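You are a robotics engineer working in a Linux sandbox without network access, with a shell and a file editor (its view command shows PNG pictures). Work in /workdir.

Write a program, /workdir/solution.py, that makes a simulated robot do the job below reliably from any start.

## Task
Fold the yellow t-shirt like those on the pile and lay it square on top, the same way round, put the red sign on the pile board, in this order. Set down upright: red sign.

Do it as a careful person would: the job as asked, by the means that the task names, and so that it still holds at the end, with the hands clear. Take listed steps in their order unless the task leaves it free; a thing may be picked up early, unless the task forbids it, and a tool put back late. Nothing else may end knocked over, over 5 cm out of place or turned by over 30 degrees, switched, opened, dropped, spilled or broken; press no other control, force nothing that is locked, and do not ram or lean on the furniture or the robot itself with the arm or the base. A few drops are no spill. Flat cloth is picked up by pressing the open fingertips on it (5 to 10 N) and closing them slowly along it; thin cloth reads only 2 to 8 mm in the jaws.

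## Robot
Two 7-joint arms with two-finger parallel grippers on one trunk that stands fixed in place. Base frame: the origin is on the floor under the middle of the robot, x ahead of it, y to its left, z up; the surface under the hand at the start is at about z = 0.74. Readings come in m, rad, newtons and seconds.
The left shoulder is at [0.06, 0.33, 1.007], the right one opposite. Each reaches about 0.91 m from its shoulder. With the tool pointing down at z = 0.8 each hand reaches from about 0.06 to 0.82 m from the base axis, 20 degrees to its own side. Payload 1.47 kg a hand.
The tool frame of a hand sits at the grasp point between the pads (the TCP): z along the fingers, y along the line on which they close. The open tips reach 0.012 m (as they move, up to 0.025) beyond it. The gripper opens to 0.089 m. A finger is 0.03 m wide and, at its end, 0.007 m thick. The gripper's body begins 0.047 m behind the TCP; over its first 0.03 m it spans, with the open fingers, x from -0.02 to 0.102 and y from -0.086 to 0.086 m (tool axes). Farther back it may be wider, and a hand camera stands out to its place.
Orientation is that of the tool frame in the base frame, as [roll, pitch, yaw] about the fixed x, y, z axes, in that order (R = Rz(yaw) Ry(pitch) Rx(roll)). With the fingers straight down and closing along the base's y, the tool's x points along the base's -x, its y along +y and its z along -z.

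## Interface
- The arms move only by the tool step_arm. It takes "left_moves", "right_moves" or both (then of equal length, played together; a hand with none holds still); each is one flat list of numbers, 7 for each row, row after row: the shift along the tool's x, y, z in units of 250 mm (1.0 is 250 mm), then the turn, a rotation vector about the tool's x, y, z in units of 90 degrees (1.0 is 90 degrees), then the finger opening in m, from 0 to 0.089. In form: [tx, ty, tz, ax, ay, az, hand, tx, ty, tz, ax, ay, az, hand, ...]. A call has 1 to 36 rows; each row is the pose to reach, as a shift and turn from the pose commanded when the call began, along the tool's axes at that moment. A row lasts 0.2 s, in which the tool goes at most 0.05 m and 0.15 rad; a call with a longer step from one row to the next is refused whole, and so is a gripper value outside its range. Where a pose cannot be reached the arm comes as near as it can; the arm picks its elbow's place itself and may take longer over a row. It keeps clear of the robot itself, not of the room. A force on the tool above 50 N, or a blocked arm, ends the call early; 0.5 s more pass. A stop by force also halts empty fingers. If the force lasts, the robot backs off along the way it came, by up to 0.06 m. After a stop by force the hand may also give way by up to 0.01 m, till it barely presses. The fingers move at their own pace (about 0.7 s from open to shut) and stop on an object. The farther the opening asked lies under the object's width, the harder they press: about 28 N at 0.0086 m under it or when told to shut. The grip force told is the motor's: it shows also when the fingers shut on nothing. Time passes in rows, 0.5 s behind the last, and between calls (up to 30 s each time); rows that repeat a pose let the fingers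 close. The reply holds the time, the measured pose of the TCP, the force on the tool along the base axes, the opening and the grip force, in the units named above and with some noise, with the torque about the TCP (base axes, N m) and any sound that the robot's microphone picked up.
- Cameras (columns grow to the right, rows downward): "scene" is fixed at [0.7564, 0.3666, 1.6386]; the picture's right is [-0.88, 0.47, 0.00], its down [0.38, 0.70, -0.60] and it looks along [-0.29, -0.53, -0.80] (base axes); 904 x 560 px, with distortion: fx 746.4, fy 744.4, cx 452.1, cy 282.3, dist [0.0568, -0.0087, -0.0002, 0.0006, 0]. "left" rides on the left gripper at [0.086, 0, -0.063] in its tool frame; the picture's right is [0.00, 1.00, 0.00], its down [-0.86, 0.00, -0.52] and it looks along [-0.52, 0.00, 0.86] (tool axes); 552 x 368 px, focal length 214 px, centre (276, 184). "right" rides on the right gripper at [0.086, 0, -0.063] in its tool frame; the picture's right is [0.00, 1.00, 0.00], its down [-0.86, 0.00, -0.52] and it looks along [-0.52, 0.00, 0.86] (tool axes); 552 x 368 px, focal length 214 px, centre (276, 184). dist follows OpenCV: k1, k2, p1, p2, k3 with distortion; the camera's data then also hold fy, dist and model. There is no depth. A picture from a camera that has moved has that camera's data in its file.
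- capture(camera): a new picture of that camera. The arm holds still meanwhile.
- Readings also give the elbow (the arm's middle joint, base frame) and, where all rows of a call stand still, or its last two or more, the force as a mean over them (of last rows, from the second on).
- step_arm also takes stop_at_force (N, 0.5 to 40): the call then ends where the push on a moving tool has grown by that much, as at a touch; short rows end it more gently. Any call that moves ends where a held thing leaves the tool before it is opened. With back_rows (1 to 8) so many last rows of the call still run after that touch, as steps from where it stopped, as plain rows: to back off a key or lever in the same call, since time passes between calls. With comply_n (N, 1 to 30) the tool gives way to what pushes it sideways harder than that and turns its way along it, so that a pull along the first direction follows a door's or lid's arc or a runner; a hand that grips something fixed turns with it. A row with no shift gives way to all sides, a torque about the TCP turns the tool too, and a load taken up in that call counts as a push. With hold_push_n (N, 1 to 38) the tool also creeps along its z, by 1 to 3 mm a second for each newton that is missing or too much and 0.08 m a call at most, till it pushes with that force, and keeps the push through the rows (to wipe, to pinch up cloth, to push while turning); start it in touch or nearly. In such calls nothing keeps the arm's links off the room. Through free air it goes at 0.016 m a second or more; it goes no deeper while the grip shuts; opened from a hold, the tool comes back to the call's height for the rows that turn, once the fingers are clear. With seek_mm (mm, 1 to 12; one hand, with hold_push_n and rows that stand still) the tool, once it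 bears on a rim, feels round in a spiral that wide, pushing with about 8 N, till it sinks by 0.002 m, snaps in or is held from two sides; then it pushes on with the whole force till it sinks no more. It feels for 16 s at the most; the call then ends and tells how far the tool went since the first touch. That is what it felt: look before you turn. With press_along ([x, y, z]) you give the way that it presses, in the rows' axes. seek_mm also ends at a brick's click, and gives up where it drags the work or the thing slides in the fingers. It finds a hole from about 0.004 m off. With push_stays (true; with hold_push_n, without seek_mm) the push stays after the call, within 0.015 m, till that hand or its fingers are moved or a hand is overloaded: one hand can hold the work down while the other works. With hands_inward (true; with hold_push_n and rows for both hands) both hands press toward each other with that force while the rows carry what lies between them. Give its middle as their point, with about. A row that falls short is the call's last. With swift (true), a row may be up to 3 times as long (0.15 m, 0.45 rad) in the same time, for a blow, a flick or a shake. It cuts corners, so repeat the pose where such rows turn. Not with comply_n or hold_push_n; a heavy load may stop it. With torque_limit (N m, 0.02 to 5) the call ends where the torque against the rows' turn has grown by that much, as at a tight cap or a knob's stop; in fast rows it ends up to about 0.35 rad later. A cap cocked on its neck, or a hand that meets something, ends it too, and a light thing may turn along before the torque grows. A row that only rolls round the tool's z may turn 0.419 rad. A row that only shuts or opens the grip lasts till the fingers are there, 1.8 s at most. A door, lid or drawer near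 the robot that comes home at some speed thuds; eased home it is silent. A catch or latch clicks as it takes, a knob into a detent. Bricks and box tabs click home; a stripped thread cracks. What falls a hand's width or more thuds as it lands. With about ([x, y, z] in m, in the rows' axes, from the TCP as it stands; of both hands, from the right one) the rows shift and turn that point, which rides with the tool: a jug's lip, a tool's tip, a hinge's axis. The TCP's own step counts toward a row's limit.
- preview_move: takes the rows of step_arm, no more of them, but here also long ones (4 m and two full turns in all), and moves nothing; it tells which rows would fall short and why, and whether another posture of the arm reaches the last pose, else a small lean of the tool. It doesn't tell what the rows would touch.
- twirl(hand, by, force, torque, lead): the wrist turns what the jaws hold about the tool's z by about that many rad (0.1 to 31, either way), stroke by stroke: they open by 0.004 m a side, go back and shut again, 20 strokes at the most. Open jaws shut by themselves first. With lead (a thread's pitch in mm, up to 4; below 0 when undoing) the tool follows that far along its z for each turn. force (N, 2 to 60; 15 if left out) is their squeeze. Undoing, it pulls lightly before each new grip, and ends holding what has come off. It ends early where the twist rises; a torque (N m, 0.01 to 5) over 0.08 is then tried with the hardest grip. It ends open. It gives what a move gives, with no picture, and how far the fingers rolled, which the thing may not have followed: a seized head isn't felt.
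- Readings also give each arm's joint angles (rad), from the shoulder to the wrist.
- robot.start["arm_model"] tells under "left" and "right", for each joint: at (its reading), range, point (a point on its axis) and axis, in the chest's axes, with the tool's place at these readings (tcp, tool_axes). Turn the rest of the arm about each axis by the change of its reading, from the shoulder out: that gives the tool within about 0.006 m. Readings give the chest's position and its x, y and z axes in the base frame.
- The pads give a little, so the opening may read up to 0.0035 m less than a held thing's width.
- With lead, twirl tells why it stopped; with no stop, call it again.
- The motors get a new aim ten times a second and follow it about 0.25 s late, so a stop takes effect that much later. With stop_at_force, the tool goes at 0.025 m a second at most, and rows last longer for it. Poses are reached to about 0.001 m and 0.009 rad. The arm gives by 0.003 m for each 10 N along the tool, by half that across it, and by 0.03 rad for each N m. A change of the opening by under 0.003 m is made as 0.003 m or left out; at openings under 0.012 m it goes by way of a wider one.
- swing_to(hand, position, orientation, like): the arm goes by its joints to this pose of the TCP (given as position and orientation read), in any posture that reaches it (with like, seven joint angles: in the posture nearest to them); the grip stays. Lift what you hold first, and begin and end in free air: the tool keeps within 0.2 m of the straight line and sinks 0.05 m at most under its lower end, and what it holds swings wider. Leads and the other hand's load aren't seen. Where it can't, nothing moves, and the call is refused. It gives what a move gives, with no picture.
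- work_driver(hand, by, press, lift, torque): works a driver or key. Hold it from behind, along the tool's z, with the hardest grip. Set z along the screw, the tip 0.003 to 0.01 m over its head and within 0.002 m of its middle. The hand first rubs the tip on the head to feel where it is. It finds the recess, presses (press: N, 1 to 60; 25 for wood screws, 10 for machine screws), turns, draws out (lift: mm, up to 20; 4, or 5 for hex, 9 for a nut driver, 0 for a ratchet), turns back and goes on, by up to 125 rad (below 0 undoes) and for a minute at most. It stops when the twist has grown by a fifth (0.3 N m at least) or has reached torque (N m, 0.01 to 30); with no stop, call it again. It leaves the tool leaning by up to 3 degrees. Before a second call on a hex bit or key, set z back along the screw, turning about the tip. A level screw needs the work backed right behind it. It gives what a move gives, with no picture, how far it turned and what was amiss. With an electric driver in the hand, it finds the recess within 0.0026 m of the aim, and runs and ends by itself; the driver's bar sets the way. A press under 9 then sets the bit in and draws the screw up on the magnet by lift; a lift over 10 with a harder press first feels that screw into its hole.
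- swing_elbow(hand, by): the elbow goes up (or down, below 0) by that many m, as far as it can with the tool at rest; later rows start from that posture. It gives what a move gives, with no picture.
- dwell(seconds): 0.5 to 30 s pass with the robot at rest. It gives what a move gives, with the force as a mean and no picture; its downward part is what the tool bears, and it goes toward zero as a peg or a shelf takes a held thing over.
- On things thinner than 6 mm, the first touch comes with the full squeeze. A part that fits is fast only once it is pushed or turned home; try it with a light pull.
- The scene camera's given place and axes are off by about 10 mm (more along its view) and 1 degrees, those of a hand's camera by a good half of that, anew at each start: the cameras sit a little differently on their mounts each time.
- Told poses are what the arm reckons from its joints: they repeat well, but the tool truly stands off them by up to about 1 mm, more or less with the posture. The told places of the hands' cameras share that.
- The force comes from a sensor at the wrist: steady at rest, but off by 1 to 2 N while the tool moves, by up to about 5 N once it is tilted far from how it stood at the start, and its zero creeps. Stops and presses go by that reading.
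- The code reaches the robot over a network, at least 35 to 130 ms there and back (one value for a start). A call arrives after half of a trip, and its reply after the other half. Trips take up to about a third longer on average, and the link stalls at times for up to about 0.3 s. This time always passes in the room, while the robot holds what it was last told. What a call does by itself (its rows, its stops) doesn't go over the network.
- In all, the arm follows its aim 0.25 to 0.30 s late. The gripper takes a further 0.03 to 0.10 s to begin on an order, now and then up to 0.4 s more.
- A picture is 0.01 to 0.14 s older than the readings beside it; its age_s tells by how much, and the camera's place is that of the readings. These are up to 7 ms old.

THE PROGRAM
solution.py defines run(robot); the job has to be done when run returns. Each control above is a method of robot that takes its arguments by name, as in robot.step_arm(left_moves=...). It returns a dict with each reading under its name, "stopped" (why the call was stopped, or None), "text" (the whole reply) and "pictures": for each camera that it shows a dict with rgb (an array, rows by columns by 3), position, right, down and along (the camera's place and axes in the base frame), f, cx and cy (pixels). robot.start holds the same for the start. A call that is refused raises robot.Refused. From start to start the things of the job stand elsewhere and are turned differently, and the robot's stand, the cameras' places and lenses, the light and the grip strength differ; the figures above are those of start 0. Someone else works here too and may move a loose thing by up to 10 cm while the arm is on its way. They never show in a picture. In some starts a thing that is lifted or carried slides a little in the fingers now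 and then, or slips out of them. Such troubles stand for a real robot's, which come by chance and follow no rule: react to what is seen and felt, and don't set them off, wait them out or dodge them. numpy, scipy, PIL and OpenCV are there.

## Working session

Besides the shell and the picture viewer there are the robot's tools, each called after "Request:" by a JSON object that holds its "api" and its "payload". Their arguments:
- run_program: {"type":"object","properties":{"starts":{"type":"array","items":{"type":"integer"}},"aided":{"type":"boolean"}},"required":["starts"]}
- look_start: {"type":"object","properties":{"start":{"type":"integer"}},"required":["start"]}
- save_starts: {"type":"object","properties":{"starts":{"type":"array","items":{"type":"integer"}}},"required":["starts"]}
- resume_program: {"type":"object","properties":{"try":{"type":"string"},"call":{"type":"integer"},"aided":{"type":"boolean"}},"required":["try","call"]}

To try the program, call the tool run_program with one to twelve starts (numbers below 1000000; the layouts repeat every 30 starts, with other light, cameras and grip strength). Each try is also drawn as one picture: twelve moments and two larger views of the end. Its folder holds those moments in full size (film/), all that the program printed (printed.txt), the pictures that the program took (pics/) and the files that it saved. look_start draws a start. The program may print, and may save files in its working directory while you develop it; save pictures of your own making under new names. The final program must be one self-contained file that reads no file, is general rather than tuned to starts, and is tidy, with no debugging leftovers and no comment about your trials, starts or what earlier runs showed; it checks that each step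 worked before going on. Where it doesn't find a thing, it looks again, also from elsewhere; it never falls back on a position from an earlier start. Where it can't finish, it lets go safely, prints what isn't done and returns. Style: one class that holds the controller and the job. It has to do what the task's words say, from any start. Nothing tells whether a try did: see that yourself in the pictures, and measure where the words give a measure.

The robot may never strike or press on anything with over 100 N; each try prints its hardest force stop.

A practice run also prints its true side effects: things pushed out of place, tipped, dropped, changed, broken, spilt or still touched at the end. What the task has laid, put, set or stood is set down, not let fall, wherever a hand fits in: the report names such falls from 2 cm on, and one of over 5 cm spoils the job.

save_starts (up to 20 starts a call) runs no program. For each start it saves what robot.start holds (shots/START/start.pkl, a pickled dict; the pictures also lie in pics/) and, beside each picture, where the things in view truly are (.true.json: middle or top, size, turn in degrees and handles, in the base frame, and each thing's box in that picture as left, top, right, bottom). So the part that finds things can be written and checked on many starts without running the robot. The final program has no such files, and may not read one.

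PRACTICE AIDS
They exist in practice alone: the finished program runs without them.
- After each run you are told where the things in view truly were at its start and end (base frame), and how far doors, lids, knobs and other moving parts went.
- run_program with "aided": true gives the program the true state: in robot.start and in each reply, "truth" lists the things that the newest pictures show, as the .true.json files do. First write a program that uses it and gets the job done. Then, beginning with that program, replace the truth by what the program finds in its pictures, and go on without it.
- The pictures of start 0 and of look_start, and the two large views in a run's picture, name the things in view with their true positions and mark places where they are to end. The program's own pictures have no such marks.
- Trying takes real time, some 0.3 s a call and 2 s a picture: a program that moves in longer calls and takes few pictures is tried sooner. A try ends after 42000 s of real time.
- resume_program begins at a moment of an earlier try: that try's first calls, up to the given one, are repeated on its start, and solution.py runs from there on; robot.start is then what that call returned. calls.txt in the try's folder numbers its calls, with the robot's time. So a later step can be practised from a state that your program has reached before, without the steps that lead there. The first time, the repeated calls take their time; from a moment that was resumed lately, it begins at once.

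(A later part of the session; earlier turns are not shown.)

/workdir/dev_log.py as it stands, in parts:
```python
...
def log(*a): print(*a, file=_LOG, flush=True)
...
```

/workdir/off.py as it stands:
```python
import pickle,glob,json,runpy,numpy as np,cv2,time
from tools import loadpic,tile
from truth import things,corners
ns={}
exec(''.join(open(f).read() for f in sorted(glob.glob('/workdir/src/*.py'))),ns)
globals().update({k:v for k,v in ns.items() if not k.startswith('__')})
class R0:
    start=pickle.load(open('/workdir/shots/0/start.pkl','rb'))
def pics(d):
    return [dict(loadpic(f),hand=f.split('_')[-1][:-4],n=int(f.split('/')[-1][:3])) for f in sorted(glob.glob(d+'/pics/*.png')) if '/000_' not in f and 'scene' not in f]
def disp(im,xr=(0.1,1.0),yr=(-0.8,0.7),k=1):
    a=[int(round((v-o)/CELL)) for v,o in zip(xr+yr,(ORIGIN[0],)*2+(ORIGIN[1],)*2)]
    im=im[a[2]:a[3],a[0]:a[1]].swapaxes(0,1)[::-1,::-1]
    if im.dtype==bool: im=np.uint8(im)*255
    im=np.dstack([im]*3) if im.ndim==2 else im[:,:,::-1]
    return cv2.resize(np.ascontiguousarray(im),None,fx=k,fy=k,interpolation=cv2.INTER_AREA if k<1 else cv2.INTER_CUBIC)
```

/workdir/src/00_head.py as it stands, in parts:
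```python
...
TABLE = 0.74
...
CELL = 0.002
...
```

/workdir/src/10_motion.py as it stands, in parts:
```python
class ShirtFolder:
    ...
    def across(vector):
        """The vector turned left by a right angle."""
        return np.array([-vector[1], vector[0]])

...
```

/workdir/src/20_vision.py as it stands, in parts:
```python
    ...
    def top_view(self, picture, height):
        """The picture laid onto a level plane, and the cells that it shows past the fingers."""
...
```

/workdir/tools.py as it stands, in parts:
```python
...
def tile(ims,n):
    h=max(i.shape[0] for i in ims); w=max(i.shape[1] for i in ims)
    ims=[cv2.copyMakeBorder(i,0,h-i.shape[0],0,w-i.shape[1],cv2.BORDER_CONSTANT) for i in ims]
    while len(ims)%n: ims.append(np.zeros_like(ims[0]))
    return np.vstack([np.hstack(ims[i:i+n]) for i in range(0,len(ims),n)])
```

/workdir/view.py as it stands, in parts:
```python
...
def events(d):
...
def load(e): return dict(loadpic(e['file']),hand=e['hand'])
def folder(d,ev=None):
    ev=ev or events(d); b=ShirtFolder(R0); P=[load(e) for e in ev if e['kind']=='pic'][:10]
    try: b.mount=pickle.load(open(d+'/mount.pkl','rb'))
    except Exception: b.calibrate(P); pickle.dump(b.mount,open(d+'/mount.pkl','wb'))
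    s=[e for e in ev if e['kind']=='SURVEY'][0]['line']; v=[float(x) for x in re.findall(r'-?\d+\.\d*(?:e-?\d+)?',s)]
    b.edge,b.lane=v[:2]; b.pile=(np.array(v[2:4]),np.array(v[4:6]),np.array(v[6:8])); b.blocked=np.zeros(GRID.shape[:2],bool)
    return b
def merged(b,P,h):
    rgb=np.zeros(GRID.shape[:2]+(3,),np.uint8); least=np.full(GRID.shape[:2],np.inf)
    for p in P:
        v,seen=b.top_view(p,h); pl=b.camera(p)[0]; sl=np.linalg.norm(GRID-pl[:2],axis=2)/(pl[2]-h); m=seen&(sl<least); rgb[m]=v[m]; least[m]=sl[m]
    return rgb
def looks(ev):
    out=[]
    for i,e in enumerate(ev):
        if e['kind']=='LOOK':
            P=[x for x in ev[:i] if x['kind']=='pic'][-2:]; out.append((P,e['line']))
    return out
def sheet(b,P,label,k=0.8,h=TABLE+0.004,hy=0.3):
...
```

Request:
{"api": "run_program", "payload": {"starts": [0,1,2,4,7,8,11,12,14,21,24,29], "aided": true}}

```text
start 0: the program ran to its end; ended at 362 s after 178 calls; force stops 0; side effects: none; picture: runs/009_start0/film.png
truly, at the start (base frame, m): yellow t-shirt middle [0.561, 0.078, 0.774], its own corners (two of the hem, then the upper outer ends) [[0.62, 0.084, 0.742], [0.579, 0.079, 0.741], [0.524, 0.176, 0.741], [0.607, 0.002, 0.741]], the middle of its top edge [0.468, 0.085, 0.741], 20% lying open; red sign middle [0.397, -0.24, 0.758], turned -90.0 degrees; pile board top [0.637, -0.315, 0.749], turned -98.0 degrees; shirt basket middle [0.585, 0.359, 0.765], turned -71.0 degrees; pile board middle [0.637, -0.315, 0.744], turned -98.0 degrees; folded yellow t-shirt middle [0.684, -0.316, 0.78], turned -97.0 degrees; folded yellow t-shirt middle [0.677, -0.322, 0.759], turned -99.0 degrees
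truly, at the end (base frame, m): yellow t-shirt middle [0.672, -0.299, 0.794], its own corners (two of the hem, then the upper outer ends) [[0.787, -0.203, 0.742], [0.747, -0.388, 0.792], [0.729, -0.447, 0.75], [0.666, -0.32, 0.8]], the middle of its top edge [0.771, -0.287, 0.796], 36% lying open; red sign middle [0.509, -0.317, 0.767], turned -96.0 degrees; folded yellow t-shirt middle [0.683, -0.316, 0.78], turned -97.0 degrees; folded yellow t-shirt middle [0.677, -0.322, 0.759], turned -99.0 degrees; pile board middle [0.637, -0.315, 0.744], turned -98.0 degrees; shirt basket middle [0.585, 0.359, 0.765], turned -71.0 degrees

start 1: the program ran to its end; ended at 431 s after 195 calls; force stops 0; side effects: size sign tipped; picture: runs/009_start1/film.png
truly, at the start (base frame, m): yellow t-shirt middle [0.519, 0.082, 0.774], its own corners (two of the hem, then the upper outer ends) [[0.46, 0.076, 0.742], [0.501, 0.081, 0.741], [0.556, -0.016, 0.741], [0.473, 0.158, 0.741]], the middle of its top edge [0.612, 0.075, 0.741], 21% lying open; red sign middle [0.347, -0.24, 0.758], turned -90.0 degrees; pile board top [0.612, -0.311, 0.749], turned -78.0 degrees; folded yellow t-shirt middle [0.656, -0.296, 0.78], turned -77.0 degrees; pile board middle [0.612, -0.311, 0.744], turned -78.0 degrees; folded yellow t-shirt middle [0.652, -0.303, 0.759], turned -79.0 degrees
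truly, at the end (base frame, m): yellow t-shirt middle [0.694, -0.299, 0.814], its own corners (two of the hem, then the upper outer ends) [[0.727, -0.229, 0.792], [0.732, -0.299, 0.792], [0.711, -0.287, 0.822], [0.707, -0.324, 0.833]], the middle of its top edge [0.759, -0.317, 0.814], 21% lying open; red sign middle [0.468, -0.332, 0.758], turned -76.0 degrees; folded yellow t-shirt middle [0.687, -0.291, 0.78], turned -75.0 degrees; folded yellow t-shirt middle [0.683, -0.298, 0.759], turned -78.0 degrees; pile board middle [0.643, -0.306, 0.744], turned -76.0 degrees; shirt basket middle [0.632, 0.443, 0.765], turned -82.0 degrees

start 2: the program ran to its end; ended at 267 s after 140 calls; force stops 0; side effects: none; picture: runs/009_start2/film.png
truly, at the start (base frame, m): yellow t-shirt middle [0.519, 0.082, 0.774], its own corners (two of the hem, then the upper outer ends) [[0.46, 0.076, 0.742], [0.501, 0.081, 0.741], [0.556, -0.016, 0.741], [0.473, 0.158, 0.741]], the middle of its top edge [0.612, 0.075, 0.741], 21% lying open; red sign middle [0.347, -0.24, 0.758], turned -90.0 degrees; pile board top [0.591, -0.323, 0.749], turned -73.0 degrees; folded yellow t-shirt middle [0.633, -0.305, 0.78], turned -72.0 degrees; pile board middle [0.591, -0.323, 0.744], turned -73.0 degrees; folded yellow t-shirt middle [0.63, -0.312, 0.759], turned -75.0 degrees
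truly, at the end (base frame, m): yellow t-shirt middle [0.495, 0.112, 0.749], its own corners (two of the hem, then the upper outer ends) [[0.689, 0.124, 0.757], [0.683, 0.042, 0.742], [0.397, 0.05, 0.769], [0.421, 0.127, 0.749]], the middle of its top edge [0.315, 0.112, 0.742], 48% lying open; red sign middle [0.359, -0.405, 0.758], turned -90.0 degrees; pile board top [0.591, -0.323, 0.749], turned -73.0 degrees; shirt basket middle [0.611, 0.479, 0.765], turned -89.0 degrees; folded yellow t-shirt middle [0.633, -0.305, 0.78], turned -72.0 degrees; folded yellow t-shirt middle [0.63, -0.312, 0.759], turned -75.0 degrees; pile board middle [0.591, -0.323, 0.744], turned -73.0 degrees; label printer cord middle [0.966, -0.247, 0.899]

start 4: the program ran to its end; ended at 380 s after 186 calls; force stops 0; side effects: none; picture: runs/009_start4/film.png
truly, at the start (base frame, m): yellow t-shirt middle [0.511, 0.078, 0.774], its own corners (two of the hem, then the upper outer ends) [[0.57, 0.084, 0.742], [0.529, 0.079, 0.741], [0.474, 0.176, 0.741], [0.557, 0.002, 0.741]], the middle of its top edge [0.418, 0.085, 0.741], 20% lying open; red sign middle [0.345, -0.258, 0.758], turned -111.0 degrees; pile board top [0.595, -0.318, 0.749], turned -100.0 degrees; folded yellow t-shirt middle [0.641, -0.321, 0.78], turned -99.0 degrees; pile board middle [0.595, -0.318, 0.744], turned -100.0 degrees; folded yellow t-shirt middle [0.635, -0.327, 0.759], turned -102.0 degrees; label printer plug middle [0.902, -0.22, 0.995], turned 90.0 degrees
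truly, at the end (base frame, m): yellow t-shirt middle [0.666, -0.328, 0.815], its own corners (two of the hem, then the upper outer ends) [[0.694, -0.296, 0.801], [0.666, -0.413, 0.795], [0.711, -0.369, 0.791], [0.708, -0.355, 0.822]], the middle of its top edge [0.724, -0.331, 0.814], 24% lying open; red sign middle [0.47, -0.278, 0.767], turned -99.0 degrees; folded yellow t-shirt middle [0.641, -0.321, 0.78], turned -99.0 degrees; folded yellow t-shirt middle [0.635, -0.327, 0.759], turned -102.0 degrees; pile board middle [0.595, -0.318, 0.744], turned -100.0 degrees; label printer plug middle [0.902, -0.22, 0.995], turned 90.0 degrees; shirt basket middle [0.658, 0.424, 0.765], turned -83.0 degrees; label printer cord middle [0.966, -0.247, 0.899]

start 7: the program ran to its end; ended at 300 s after 153 calls; force stops 0; side effects: none; picture: runs/009_start7/film.png
truly, at the start (base frame, m): yellow t-shirt middle [0.569, 0.182, 0.774], its own corners (two of the hem, then the upper outer ends) [[0.51, 0.176, 0.742], [0.551, 0.181, 0.741], [0.606, 0.084, 0.741], [0.523, 0.258, 0.741]], the middle of its top edge [0.662, 0.175, 0.741], 21% lying open; red sign middle [0.397, -0.14, 0.758], turned -90.0 degrees; pile board top [0.644, -0.226, 0.749], turned -75.0 degrees; pile board middle [0.644, -0.226, 0.744], turned -75.0 degrees; folded yellow t-shirt middle [0.688, -0.209, 0.78], turned -73.0 degrees; folded yellow t-shirt middle [0.684, -0.216, 0.759], turned -76.0 degrees
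truly, at the end (base frame, m): yellow t-shirt middle [0.675, -0.207, 0.799], its own corners (two of the hem, then the upper outer ends) [[0.751, -0.072, 0.763], [0.811, -0.295, 0.777], [0.679, -0.161, 0.796], [0.688, -0.236, 0.799]], the middle of its top edge [0.782, -0.178, 0.796], 33% lying open; red sign middle [0.513, -0.247, 0.767], turned -74.0 degrees; folded yellow t-shirt middle [0.687, -0.209, 0.78], turned -73.0 degrees; folded yellow t-shirt middle [0.684, -0.216, 0.759], turned -76.0 degrees; pile board middle [0.644, -0.226, 0.744], turned -75.0 degrees; shirt basket middle [0.691, 0.513, 0.765], turned -93.0 degrees; label printer cord middle [1.016, -0.147, 0.899]

start 8: the program ran to its end; ended at 329 s after 168 calls; force stops 0; side effects: none; picture: runs/009_start8/film.png
truly, at the start (base frame, m): yellow t-shirt middle [0.611, 0.128, 0.774], its own corners (two of the hem, then the upper outer ends) [[0.67, 0.134, 0.742], [0.629, 0.129, 0.741], [0.574, 0.226, 0.741], [0.657, 0.052, 0.741]], the middle of its top edge [0.518, 0.135, 0.741], 20% lying open; red sign middle [0.447, -0.19, 0.758], turned -90.0 degrees; pile board top [0.709, -0.239, 0.749], turned -92.0 degrees; shirt basket middle [0.655, 0.425, 0.765], turned -105.0 degrees; pile board middle [0.709, -0.239, 0.744], turned -92.0 degrees; folded yellow t-shirt middle [0.756, -0.236, 0.78], turned -91.0 degrees; folded yellow t-shirt middle [0.75, -0.241, 0.759], turned -94.0 degrees
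truly, at the end (base frame, m): yellow t-shirt middle [0.78, -0.236, 0.811], its own corners (two of the hem, then the upper outer ends) [[0.853, -0.233, 0.806], [0.739, -0.264, 0.792], [0.777, -0.246, 0.832], [0.83, -0.109, 0.746]], the middle of its top edge [0.852, -0.257, 0.822], 27% lying open; red sign middle [0.579, -0.25, 0.767], turned -91.0 degrees; folded yellow t-shirt middle [0.755, -0.236, 0.78], turned -91.0 degrees; folded yellow t-shirt middle [0.75, -0.241, 0.759], turned -94.0 degrees; pile board middle [0.709, -0.239, 0.744], turned -92.0 degrees; shirt basket middle [0.655, 0.425, 0.765], turned -105.0 degrees; label printer cord middle [1.066, -0.197, 0.899]

start 11: the program ran to its end; ended at 255 s after 140 calls; force stops 0; side effects: none; picture: runs/009_start11/film.png
truly, at the start (base frame, m): yellow t-shirt middle [0.519, 0.082, 0.774], its own corners (two of the hem, then the upper outer ends) [[0.46, 0.076, 0.742], [0.501, 0.081, 0.741], [0.556, -0.016, 0.741], [0.473, 0.158, 0.741]], the middle of its top edge [0.612, 0.075, 0.741], 21% lying open; red sign middle [0.345, -0.273, 0.758], turned -72.0 degrees; pile board top [0.565, -0.294, 0.749], turned -91.0 degrees; folded yellow t-shirt middle [0.611, -0.29, 0.78], turned -90.0 degrees; pile board middle [0.565, -0.294, 0.744], turned -91.0 degrees; folded yellow t-shirt middle [0.606, -0.296, 0.759], turned -93.0 degrees; shirt basket middle [0.594, 0.453, 0.765], turned -77.0 degrees
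truly, at the end (base frame, m): yellow t-shirt middle [0.616, -0.261, 0.796], its own corners (two of the hem, then the upper outer ends) [[0.671, -0.212, 0.792], [0.692, -0.33, 0.792], [0.658, -0.421, 0.756], [0.652, -0.211, 0.808]], the middle of its top edge [0.712, -0.244, 0.8], 36% lying open; red sign middle [0.434, -0.309, 0.767], turned -90.0 degrees; pile board top [0.565, -0.294, 0.749], turned -91.0 degrees; folded yellow t-shirt middle [0.611, -0.291, 0.78], turned -90.0 degrees; folded yellow t-shirt middle [0.606, -0.296, 0.759], turned -93.0 degrees; pile board middle [0.565, -0.294, 0.744], turned -91.0 degrees; shirt basket middle [0.594, 0.453, 0.765], turned -77.0 degrees

start 12: the program ran to its end; ended at 366 s after 181 calls; force stops 0; side effects: none; picture: runs/009_start12/film.png
truly, at the start (base frame, m): yellow t-shirt middle [0.611, 0.128, 0.774], its own corners (two of the hem, then the upper outer ends) [[0.67, 0.134, 0.742], [0.629, 0.129, 0.741], [0.574, 0.226, 0.741], [0.657, 0.052, 0.741]], the middle of its top edge [0.518, 0.135, 0.741], 20% lying open; red sign middle [0.447, -0.19, 0.758], turned -90.0 degrees; pile board top [0.691, -0.243, 0.749], turned -107.0 degrees; pile board middle [0.691, -0.243, 0.744], turned -107.0 degrees; folded yellow t-shirt middle [0.736, -0.252, 0.78], turned -106.0 degrees
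truly, at the end (base frame, m): yellow t-shirt middle [0.768, -0.255, 0.81], its own corners (two of the hem, then the upper outer ends) [[0.787, -0.233, 0.792], [0.781, -0.289, 0.796], [0.856, -0.279, 0.786], [0.863, -0.257, 0.774]], the middle of its top edge [0.851, -0.276, 0.8], 25% lying open; red sign middle [0.575, -0.184, 0.767], turned -108.0 degrees; folded yellow t-shirt middle [0.736, -0.252, 0.78], turned -106.0 degrees; folded yellow t-shirt middle [0.729, -0.256, 0.759], turned -108.0 degrees; pile board middle [0.691, -0.243, 0.744], turned -107.0 degrees; shirt basket middle [0.72, 0.427, 0.765], turned -109.0 degrees; label printer cord middle [1.066, -0.197, 0.899]

start 14: the program ran to its end; ended at 388 s after 183 calls; force stops 0; side effects: none; picture: runs/009_start14/film.png
truly, at the start (base frame, m): yellow t-shirt middle [0.519, 0.082, 0.774], its own corners (two of the hem, then the upper outer ends) [[0.46, 0.076, 0.742], [0.501, 0.081, 0.741], [0.556, -0.016, 0.741], [0.473, 0.158, 0.741]], the middle of its top edge [0.612, 0.075, 0.741], 21% lying open; red sign middle [0.347, -0.24, 0.758], turned -90.0 degrees; pile board top [0.602, -0.312, 0.749], turned -102.0 degrees; folded yellow t-shirt middle [0.649, -0.318, 0.78], turned -101.0 degrees; pile board middle [0.602, -0.312, 0.744], turned -102.0 degrees; folded yellow t-shirt middle [0.642, -0.322, 0.759], turned -104.0 degrees
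truly, at the end (base frame, m): yellow t-shirt middle [0.654, -0.324, 0.808], its own corners (two of the hem, then the upper outer ends) [[0.781, -0.272, 0.788], [0.701, -0.393, 0.792], [0.682, -0.287, 0.819], [0.636, -0.352, 0.818]], the middle of its top edge [0.742, -0.369, 0.794], 26% lying open; red sign middle [0.473, -0.298, 0.767], turned -101.0 degrees; folded yellow t-shirt middle [0.648, -0.318, 0.78], turned -101.0 degrees; folded yellow t-shirt middle [0.642, -0.322, 0.759], turned -104.0 degrees; pile board middle [0.602, -0.312, 0.744], turned -102.0 degrees; shirt basket middle [0.634, 0.424, 0.765], turned -108.0 degrees; label printer cord middle [0.966, -0.247, 0.899]

start 21: the program ran to its end; ended at 334 s after 146 calls; force stops 0; side effects: none; picture: runs/009_start21/film.png
truly, at the start (base frame, m): yellow t-shirt middle [0.519, 0.082, 0.774], its own corners (two of the hem, then the upper outer ends) [[0.46, 0.076, 0.742], [0.501, 0.081, 0.741], [0.556, -0.016, 0.741], [0.473, 0.158, 0.741]], the middle of its top edge [0.612, 0.075, 0.741], 21% lying open; red sign middle [0.346, -0.239, 0.758], turned -84.0 degrees; pile board top [0.609, -0.329, 0.749], turned -96.0 degrees; pile board middle [0.609, -0.329, 0.744], turned -96.0 degrees; folded yellow t-shirt middle [0.656, -0.328, 0.78], turned -94.0 degrees; folded yellow t-shirt middle [0.65, -0.334, 0.759], turned -97.0 degrees
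truly, at the end (base frame, m): yellow t-shirt middle [0.5, 0.06, 0.745], its own corners (two of the hem, then the upper outer ends) [[0.716, -0.055, 0.746], [0.691, 0.216, 0.742], [0.426, 0.246, 0.741], [0.409, -0.157, 0.744]], the middle of its top edge [0.297, 0.054, 0.743], 91% lying open; red sign middle [0.359, -0.448, 0.758], turned -90.0 degrees; pile board top [0.609, -0.329, 0.749], turned -96.0 degrees; folded yellow t-shirt middle [0.656, -0.328, 0.78], turned -94.0 degrees; shirt basket middle [0.618, 0.444, 0.765], turned -79.0 degrees; pile board middle [0.609, -0.329, 0.744], turned -96.0 degrees; folded yellow t-shirt middle [0.65, -0.334, 0.759], turned -97.0 degrees

start 24: the program ran to its end; ended at 330 s after 163 calls; force stops 0; side effects: none; picture: runs/009_start24/film.png
truly, at the start (base frame, m): yellow t-shirt middle [0.511, 0.178, 0.774], its own corners (two of the hem, then the upper outer ends) [[0.57, 0.184, 0.742], [0.529, 0.179, 0.741], [0.474, 0.276, 0.741], [0.557, 0.102, 0.741]], the middle of its top edge [0.418, 0.185, 0.741], 20% lying open; red sign middle [0.346, -0.178, 0.758], turned -107.0 degrees; pile board top [0.584, -0.222, 0.749], turned -86.0 degrees; folded yellow t-shirt middle [0.629, -0.214, 0.78], turned -85.0 degrees; pile board middle [0.584, -0.222, 0.744], turned -86.0 degrees; folded yellow t-shirt middle [0.624, -0.221, 0.759], turned -88.0 degrees
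truly, at the end (base frame, m): yellow t-shirt middle [0.618, -0.189, 0.79], its own corners (two of the hem, then the upper outer ends) [[0.7, -0.091, 0.751], [0.735, -0.274, 0.794], [0.675, -0.337, 0.75], [0.622, -0.205, 0.802]], the middle of its top edge [0.707, -0.137, 0.807], 38% lying open; red sign middle [0.454, -0.234, 0.767], turned -84.0 degrees; folded yellow t-shirt middle [0.629, -0.214, 0.78], turned -85.0 degrees; folded yellow t-shirt middle [0.624, -0.221, 0.759], turned -88.0 degrees; pile board middle [0.584, -0.222, 0.744], turned -86.0 degrees; shirt basket middle [0.628, 0.478, 0.765], turned -98.0 degrees

start 29: the program ran to its end; ended at 345 s after 176 calls; force stops 0; side effects: none; picture: runs/009_start29/film.png
truly, at the start (base frame, m): yellow t-shirt middle [0.519, 0.082, 0.774], its own corners (two of the hem, then the upper outer ends) [[0.46, 0.076, 0.742], [0.501, 0.081, 0.741], [0.556, -0.016, 0.741], [0.473, 0.158, 0.741]], the middle of its top edge [0.612, 0.075, 0.741], 21% lying open; red sign middle [0.347, -0.21, 0.758], turned -76.0 degrees; pile board top [0.609, -0.308, 0.749], turned -69.0 degrees; folded yellow t-shirt middle [0.65, -0.286, 0.78], turned -67.0 degrees; pile board middle [0.609, -0.308, 0.744], turned -69.0 degrees; folded yellow t-shirt middle [0.647, -0.294, 0.759], turned -70.0 degrees
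truly, at the end (base frame, m): yellow t-shirt middle [0.634, -0.289, 0.8], its own corners (two of the hem, then the upper outer ends) [[0.691, -0.163, 0.756], [0.746, -0.353, 0.773], [0.655, -0.238, 0.796], [0.654, -0.29, 0.805]], the middle of its top edge [0.723, -0.246, 0.794], 32% lying open; red sign middle [0.479, -0.342, 0.767], turned -67.0 degrees; folded yellow t-shirt middle [0.649, -0.286, 0.78], turned -67.0 degrees; folded yellow t-shirt middle [0.647, -0.294, 0.759], turned -70.0 degrees; pile board middle [0.609, -0.308, 0.744], turned -69.0 degrees; shirt basket middle [0.56, 0.412, 0.765], turned -124.0 degrees; label printer cord middle [0.966, -0.247, 0.899]
```

```bash
cd /workdir; cat > sm.py <<'E'
import sys,re,glob
for n in sys.argv[2:]:
    out=[]; k=0
    for l in open(f'runs/{sys.argv[1]}_start{n}/log.txt'):
        w=l.split()
        if l.startswith('#'): k=w[0]
        elif l.startswith('FIT'): out.append(f'{k}:f{w[-2]}/d{w[-1]}')
        elif l.startswith('PINCH'): out.append('p' if w[-1]=='True' else 'PFAIL')
        elif l.startswith('LOOK'): out.append('*' if 'True' in l else '') 
        elif l.startswith(('RELAY','TROUBLE','Runtime','NOTE')) or 'Error' in l or 'Refused' in l: out.append('['+l.strip()[:70].replace('RELAY ','')+']')
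        elif 'TEXT' in l and 'changed by as much' not in l: out.append(f'<{k} {l.strip()[5:75]}>')
    print(n,' '.join(x for x in out if x))
E
python sm.py 009 0 1 2 4 7 8 11 12 14 21 24 29
cat >> view.py <<'E'
def after(ev,kind):
    """the looks that follow events of a kind"""
    out=[]; tag=None
    for i,e in enumerate(ev):
        if e['kind']==kind: tag=e['line']
        if e['kind']=='LOOK' and tag: out.append(([x for x in ev[:i] if x['kind']=='pic'][-2:],tag)); tag=None
    return out
E
cat > a.py <<'E'
from view import *
ims=[]
for n in (0,1,2,4,7,8,11,12,14,21,24,29):
    d=f'runs/009_start{n}'; ev=events(d); b=folder(d,ev)
    ims+=[(t[6:],sheet(b,P,f"{n} #{P[0]['n']} {t[6:].replace(' ','').replace('0.','.')}",0.72)) for P,t in after(ev,'RELAY')]
ims.sort(key=lambda x:x[0])
cv2.imwrite('v/a.png',tile([i for _,i in ims],7))
E
python a.py
```

```text
0 #33:f3.407/d0.516 p p p #55:f0.793/d0.285 p p * #71:f0.813/d0.284 p p p #94:f0.539/d0.027 [(0.145, 0.02, 0.03)] p #105:f0.084/d0.243 [(0.16, 0.015, 0.03)] p #116:f0.05/d0.249 p p [TROUBLE there is no room for the fingers] p p
1 #33:f3.446/d0.631 p p p * #56:f0.555/d0.28 p p * #72:f0.624/d0.231 p p #88:f0.65/d0.285 p p #104:f0.545/d0.025 [(0.16, 0.015, 0.03)] PFAIL #111:f0.558/d0.023 [(0.145, 0.02, 0.03)] p #122:f0.072/d0.255 p p p p p p
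2 #33:f3.54/d0.658 p p p #56:f0.834/d0.059 [(0.175, 0.015, 0.03)] [TROUBLE the shirt's edge isn't where it should be] #63:f0.838/d0.061 [(0.16, 0.015, 0.03)] PFAIL #70:f0.812/d0.056 [(0.145, 0.02, 0.03)] p #81:f0.107/d0.274 p p p p PFAIL PFAIL PFAIL [raise RuntimeError("the hem couldn't be pinched")] [RuntimeError: the hem couldn't be pinched]
4 #33:f3.442/d0.533 p p p #56:f0.842/d0.163 p p #72:f0.604/d0.033 [(0.19, 0.015, 0.03)] p #83:f0.197/d0.231 p p * #99:f0.5/d0.034 [(0.16, 0.025, 0.01)] p #110:f0.169/d0.229 p p p p p p
7 #35:f3.375/d0.617 p p p #57:f0.6/d0.043 [(0.16, 0.025, 0.01)] p #68:f0.063/d0.223 [(0.175, 0.015, 0.03)] p #79:f0.033/d0.209 p p p p p p
8 #33:f3.546/d0.541 p p p #55:f0.523/d0.264 p p * #70:f0.395/d0.032 [(0.13, 0.02, 0.03)] p #81:f0.138/d0.273 [(0.16, 0.015, 0.03)] p #92:f0.052/d0.232 [TROUBLE there is no room for the fingers] p p PFAIL PFAIL p p
11 #33:f3.489/d0.64 p p p #56:f0.549/d0.038 [(0.16, 0.015, 0.03)] p #67:f0.107/d0.272 [(0.175, 0.015, 0.03)] p #78:f0.071/d0.237 p p [TROUBLE there is no room for the fingers] p p
12 #33:f3.447/d0.538 p p p #55:f0.592/d0.27 p p #70:f0.512/d0.08 [(0.175, 0.015, 0.03)] p #81:f0.053/d0.219 [(0.145, 0.02, 0.03)] p #92:f0.03/d0.222 p p p p p PFAIL p p
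14 #33:f3.39/d0.63 p p p #56:f0.839/d0.183 p p #71:f0.235/d0.202 p p * #87:f0.518/d0.041 [(0.145, 0.02, 0.03)] p #98:f0.077/d0.236 [(0.19, 0.015, 0.03)] p #109:f0.04/d0.221 p p p p p p
21 #33:f3.473/d0.646 p p p #55:f0.897/d0.059 [(0.16, 0.015, 0.03)] [TROUBLE the shirt's edge isn't where it should be] #62:f0.895/d0.059 [(0.13, 0.02, 0.03)] p #73:f0.675/d0.15 p p #89:f1.003/d0.219 p p p #112:f0.789/d0.512 p p p #135:f0.571/d0.037 [(0.145, 0.02, 0.03)] p * #146:f0.076/d0.257
24 #33:f3.412/d1.533 p p p #55:f0.753/d0.328 p p #71:f0.509/d0.03 [(0.13, 0.02, 0.03)] p #82:f0.092/d0.254 [(0.175, 0.015, 0.03)] p #93:f0.056/d0.223 p p p [TROUBLE there is no room for the fingers] p p
29 #33:f3.346/d0.626 p p p #56:f0.774/d0.052 [(0.16, 0.025, 0.01)] p #67:f0.204/d0.264 p p #83:f0.593/d0.034 [(0.16, 0.015, 0.03)] p #94:f0.058/d0.22 p p p p p p p
```

View /workdir/v/a.png

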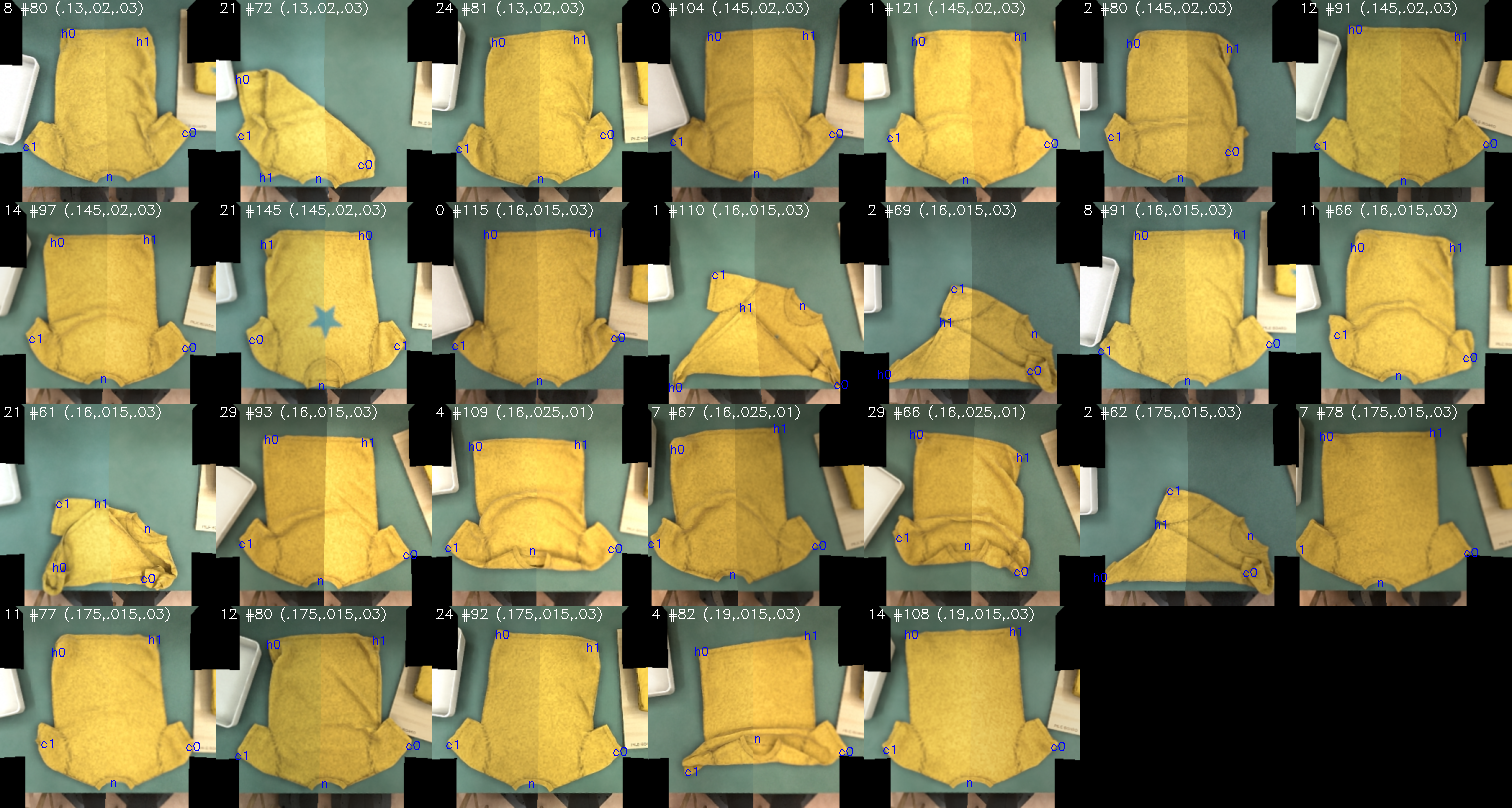

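```bash
cd /workdir && cat > fin.py <<'E'
"""per start: lengthwise fold, package, and the pile at the end"""
from view import *
ims=[]; run=sys.argv[1]
for n in sys.argv[2:]:
    d=f'runs/{run}_start{n}'; ev=events(d); b=folder(d,ev); L=looks(ev)
    A=[float(l.split()[2]) for P,l in L]; k=next((i for i in range(len(L)-1,0,-1) if A[i]>0.06),len(L)-1)
    ims.append(sheet(b,L[k][0],f"{n} #{L[k][0][0]['n']}",0.9,hy=0.17))
    P=L[min(k+1,len(L)-1)][0]; im=disp(merged(b,[load(p) for p in P],TABLE+0.012),(b.edge-.04,b.edge+.30),(b.lane-.15,b.lane+.15) if 0 else (P[0]['truth'][1][1]-.15,P[0]['truth'][1][1]+.15) if P[0]['truth'] else (-.1,.2),1.48); ims.append(im)
    e=[e for e in ev if e['kind']=='pic'][-1]; c=b.pile[0]; im=disp(b.top_view(load(e),0.80)[0],(c[0]-.2,c[0]+.18),(c[1]-.17,c[1]+.17),1.33)
    q=[c+s*b.pile[1]*b.pile[2][0]/2+t*b.across(b.pile[1])*b.pile[2][1]/2 for s,t in ((1,1),(1,-1),(-1,-1),(-1,1))]
    cv2.polylines(im,[np.int32([[(c[1]+.17-y)/CELL*1.33,(c[0]+.18-x)/CELL*1.33] for x,y in q])],True,(0,0,255),1); ims.append(im)
cv2.imwrite('v/a.png',tile(ims,6))
E
python fin.py 009 0 7 11 24 29 2 1 4 8 12 14
```

```text
Traceback (most recent call last):
  File "/workdir/fin.py", line 9, in <module>
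    e=[e for e in ev if e['kind']=='pic'][-1]; c=b.pile[0]; im=disp(b.top_view(load(e),0.80)[0],(c[0]-.2,c[0]+.18),(c[1]-.17,c[1]+.17),1.33)
                                                                    ~~~~~~~~~~^^^^^^^^^^^^^^
  File "<string>", line 213, in top_view
  File "<string>", line 206, in camera
KeyError: 'scene'
```

View /workdir/v/a.png

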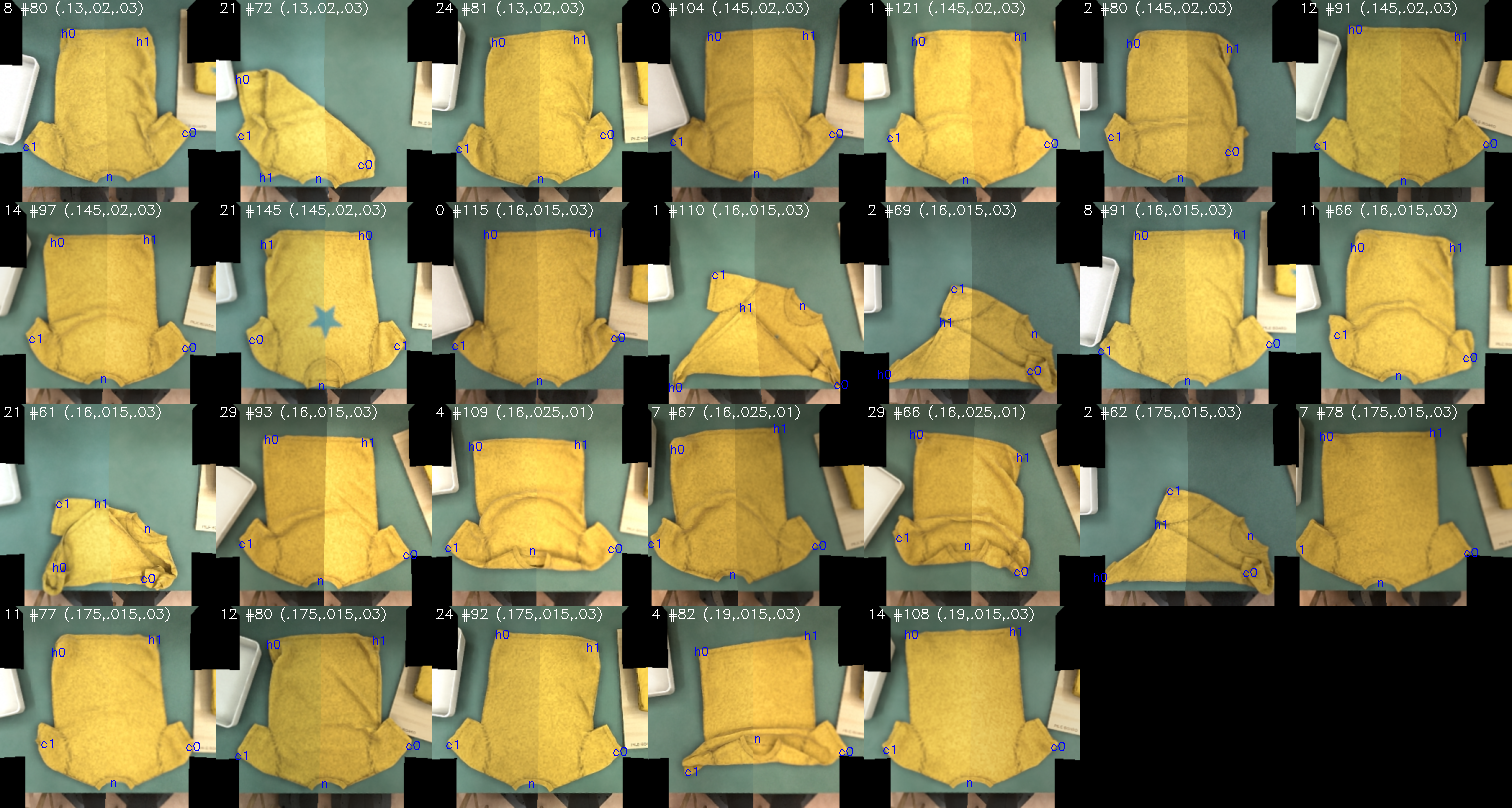

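```bash
cd /workdir && sed -i "s/e=\[e for e in ev if e\['kind'\]=='pic'\]\[-1\]/e=[e for e in ev if e['kind']=='pic' and e['hand']!='scene'][-1]/" fin.py && python fin.py 009 0 7 11 24 29 2 1 4 8 12 14 && echo ok
```

```text
ok
```

View /workdir/v/a.png

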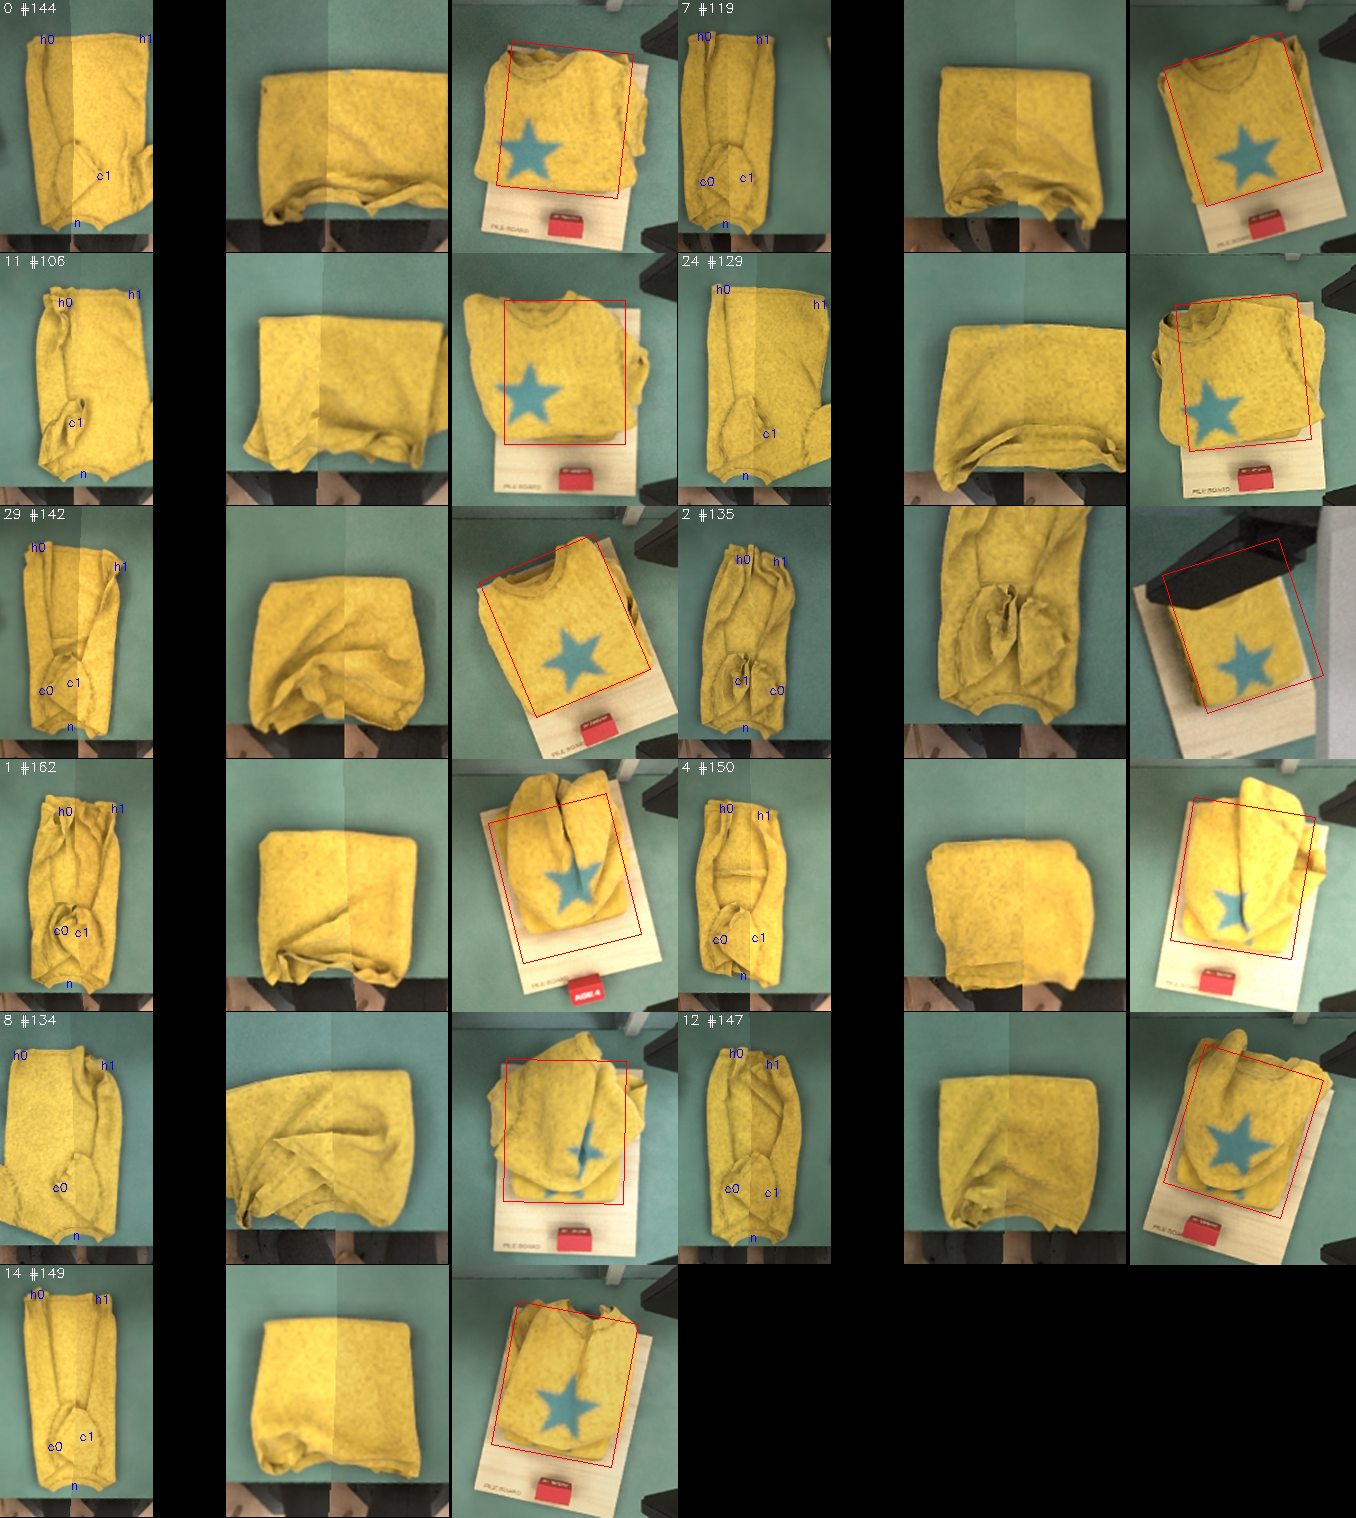

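```bash
cd /workdir && tail -32 runs/009_start1/log.txt | sed -e 's/ q=\[[^]]*\]//g' -e 's/pic \(\w*\) .*/pic \1/' | cut -c1-170; python view.py all 009 c=4 k=0.68 1:176-200 7:120-135 29:148-158; ls runs/009_start7/film
```

```text
#166 t=379.8 real=32 n=14 | l [0.333, 0.154, 0.791] w=0.0028 g=21.0 f=[0.4, 1.0, 0.2] | r [0.325, 0.019, 0.788] w=0.0032 g=21.1 f=[-0.2, 0.1, 0.3]
#167 pic scene
#168 t=381.9 real=18 n=6 | l [0.313, 0.155, 0.91] w=0.0296 g=0.0 f=[0.0, 0.9, 0.0] | r [0.306, 0.019, 0.908] w=0.03 g=0.1 f=[0.0, 0.2, -0.1]
#169 t=385.1 real=3 n=12 | r [0.616, -0.358, 1.013] w=0.0888 g=0.0 f=[-0.2, 0.2, 0.1]
#170 pic right
#171 t=387.5 real=2 n=8 | l [0.51, 0.253, 1.063] w=0.0888 g=0.0 f=[-0.4, 1.2, 0.3] | r [0.509, -0.104, 1.063] w=0.0888 g=0.1 f=[-0.2, 0.6, 0.3]
#172 pic left
#173 pic right
LOOK area 0.0394 star False lane 0.074
#174 t=394.4 real=11 n=30 | l [0.45, 0.454, 1.056] w=0.0888 g=0.0 f=[0.1, 0.7, 0.1] | r [0.484, 0.077, 0.78] w=0.0496 g=0.1 f=[-0.3, 0.5, 0.4]
#175 t=396.6 real=22 n=8 | r [0.461, 0.082, 0.772] w=0.0044 g=20.9 f=[0.5, -0.3, 4.1]
PINCH {'right': [0.46, 0.08, 0.998, -0.062]} True
#176 t=404.4 real=79 n=36 | r [0.573, -0.322, 0.831] w=0.0036 g=21.0 f=[0.2, 0.7, 0.9]
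#177 pic scene
#178 t=406.7 real=21 n=7 | r [0.534, -0.333, 0.951] w=0.0308 g=0.0 f=[0.1, 0.5, -0.3]
#179 t=407.5 real=1 n=1 | l [0.45, 0.454, 1.056] w=0.0888 g=0.0 f=[0.1, 0.6, 0.0]
#180 t=412.8 real=3 n=23 | r [0.615, -0.358, 1.013] w=0.0868 g=0.0 f=[-0.3, 0.5, 0.2]
#181 pic right
#182 t=413.6 real=1 n=1 | r [0.615, -0.358, 1.012] w=0.0868 g=0.1 f=[-0.1, 0.5, 0.1]
#183 pic right
#184 t=414.6 real=1 n=1 | l [0.45, 0.454, 1.055] w=0.0888 g=0.2 f=[0.0, 0.8, 0.2] | r [0.615, -0.358, 1.012] w=0.0868 g=0.0 f=[-0.2, 0.4, 0.1]
#185 t=416.3 real=1 n=5 | r [0.409, -0.367, 1.023] w=0.0868 g=0.0 f=[-0.3, 0.3, 0.1]
#186 pic right
#187 t=418.3 real=2 n=6 | r [0.36, -0.428, 0.836] w=0.0704 g=0.1 f=[-0.5, 0.4, 0.2]
#188 pic right
#189 t=421.3 real=2 n=2 | r [0.36, -0.428, 0.778] w=0.0704 g=0.0 f=[-0.4, 0.6, 0.4]
#190 t=422.9 real=2 n=2 | r [0.36, -0.428, 0.778] w=0.026 g=20.9 f=[-0.6, 0.7, 0.6]
#191 t=426.5 real=11 n=15 | r [0.486, -0.331, 0.799] w=0.0 g=15.0 f=[0.7, 1.0, 5.1]
#192 t=429.4 real=7 n=7 | r [0.483, -0.332, 0.912] w=0.0888 g=0.1 f=[-0.3, 1.0, 0.0]
#193 pic right
#194 t=431.2 real=1 n=5 | r [0.615, -0.359, 1.012] w=0.0888 g=0.1 f=[-0.4, 0.5, 0.1]
#195 pic right
00_0s.png
01_29s.png
02_49s.png
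03_84s.png
04_107s.png
05_122s.png
06_144s.png
07_157s.png
08_187s.png
09_222s.png
10_257s.png
11_300s.png
```

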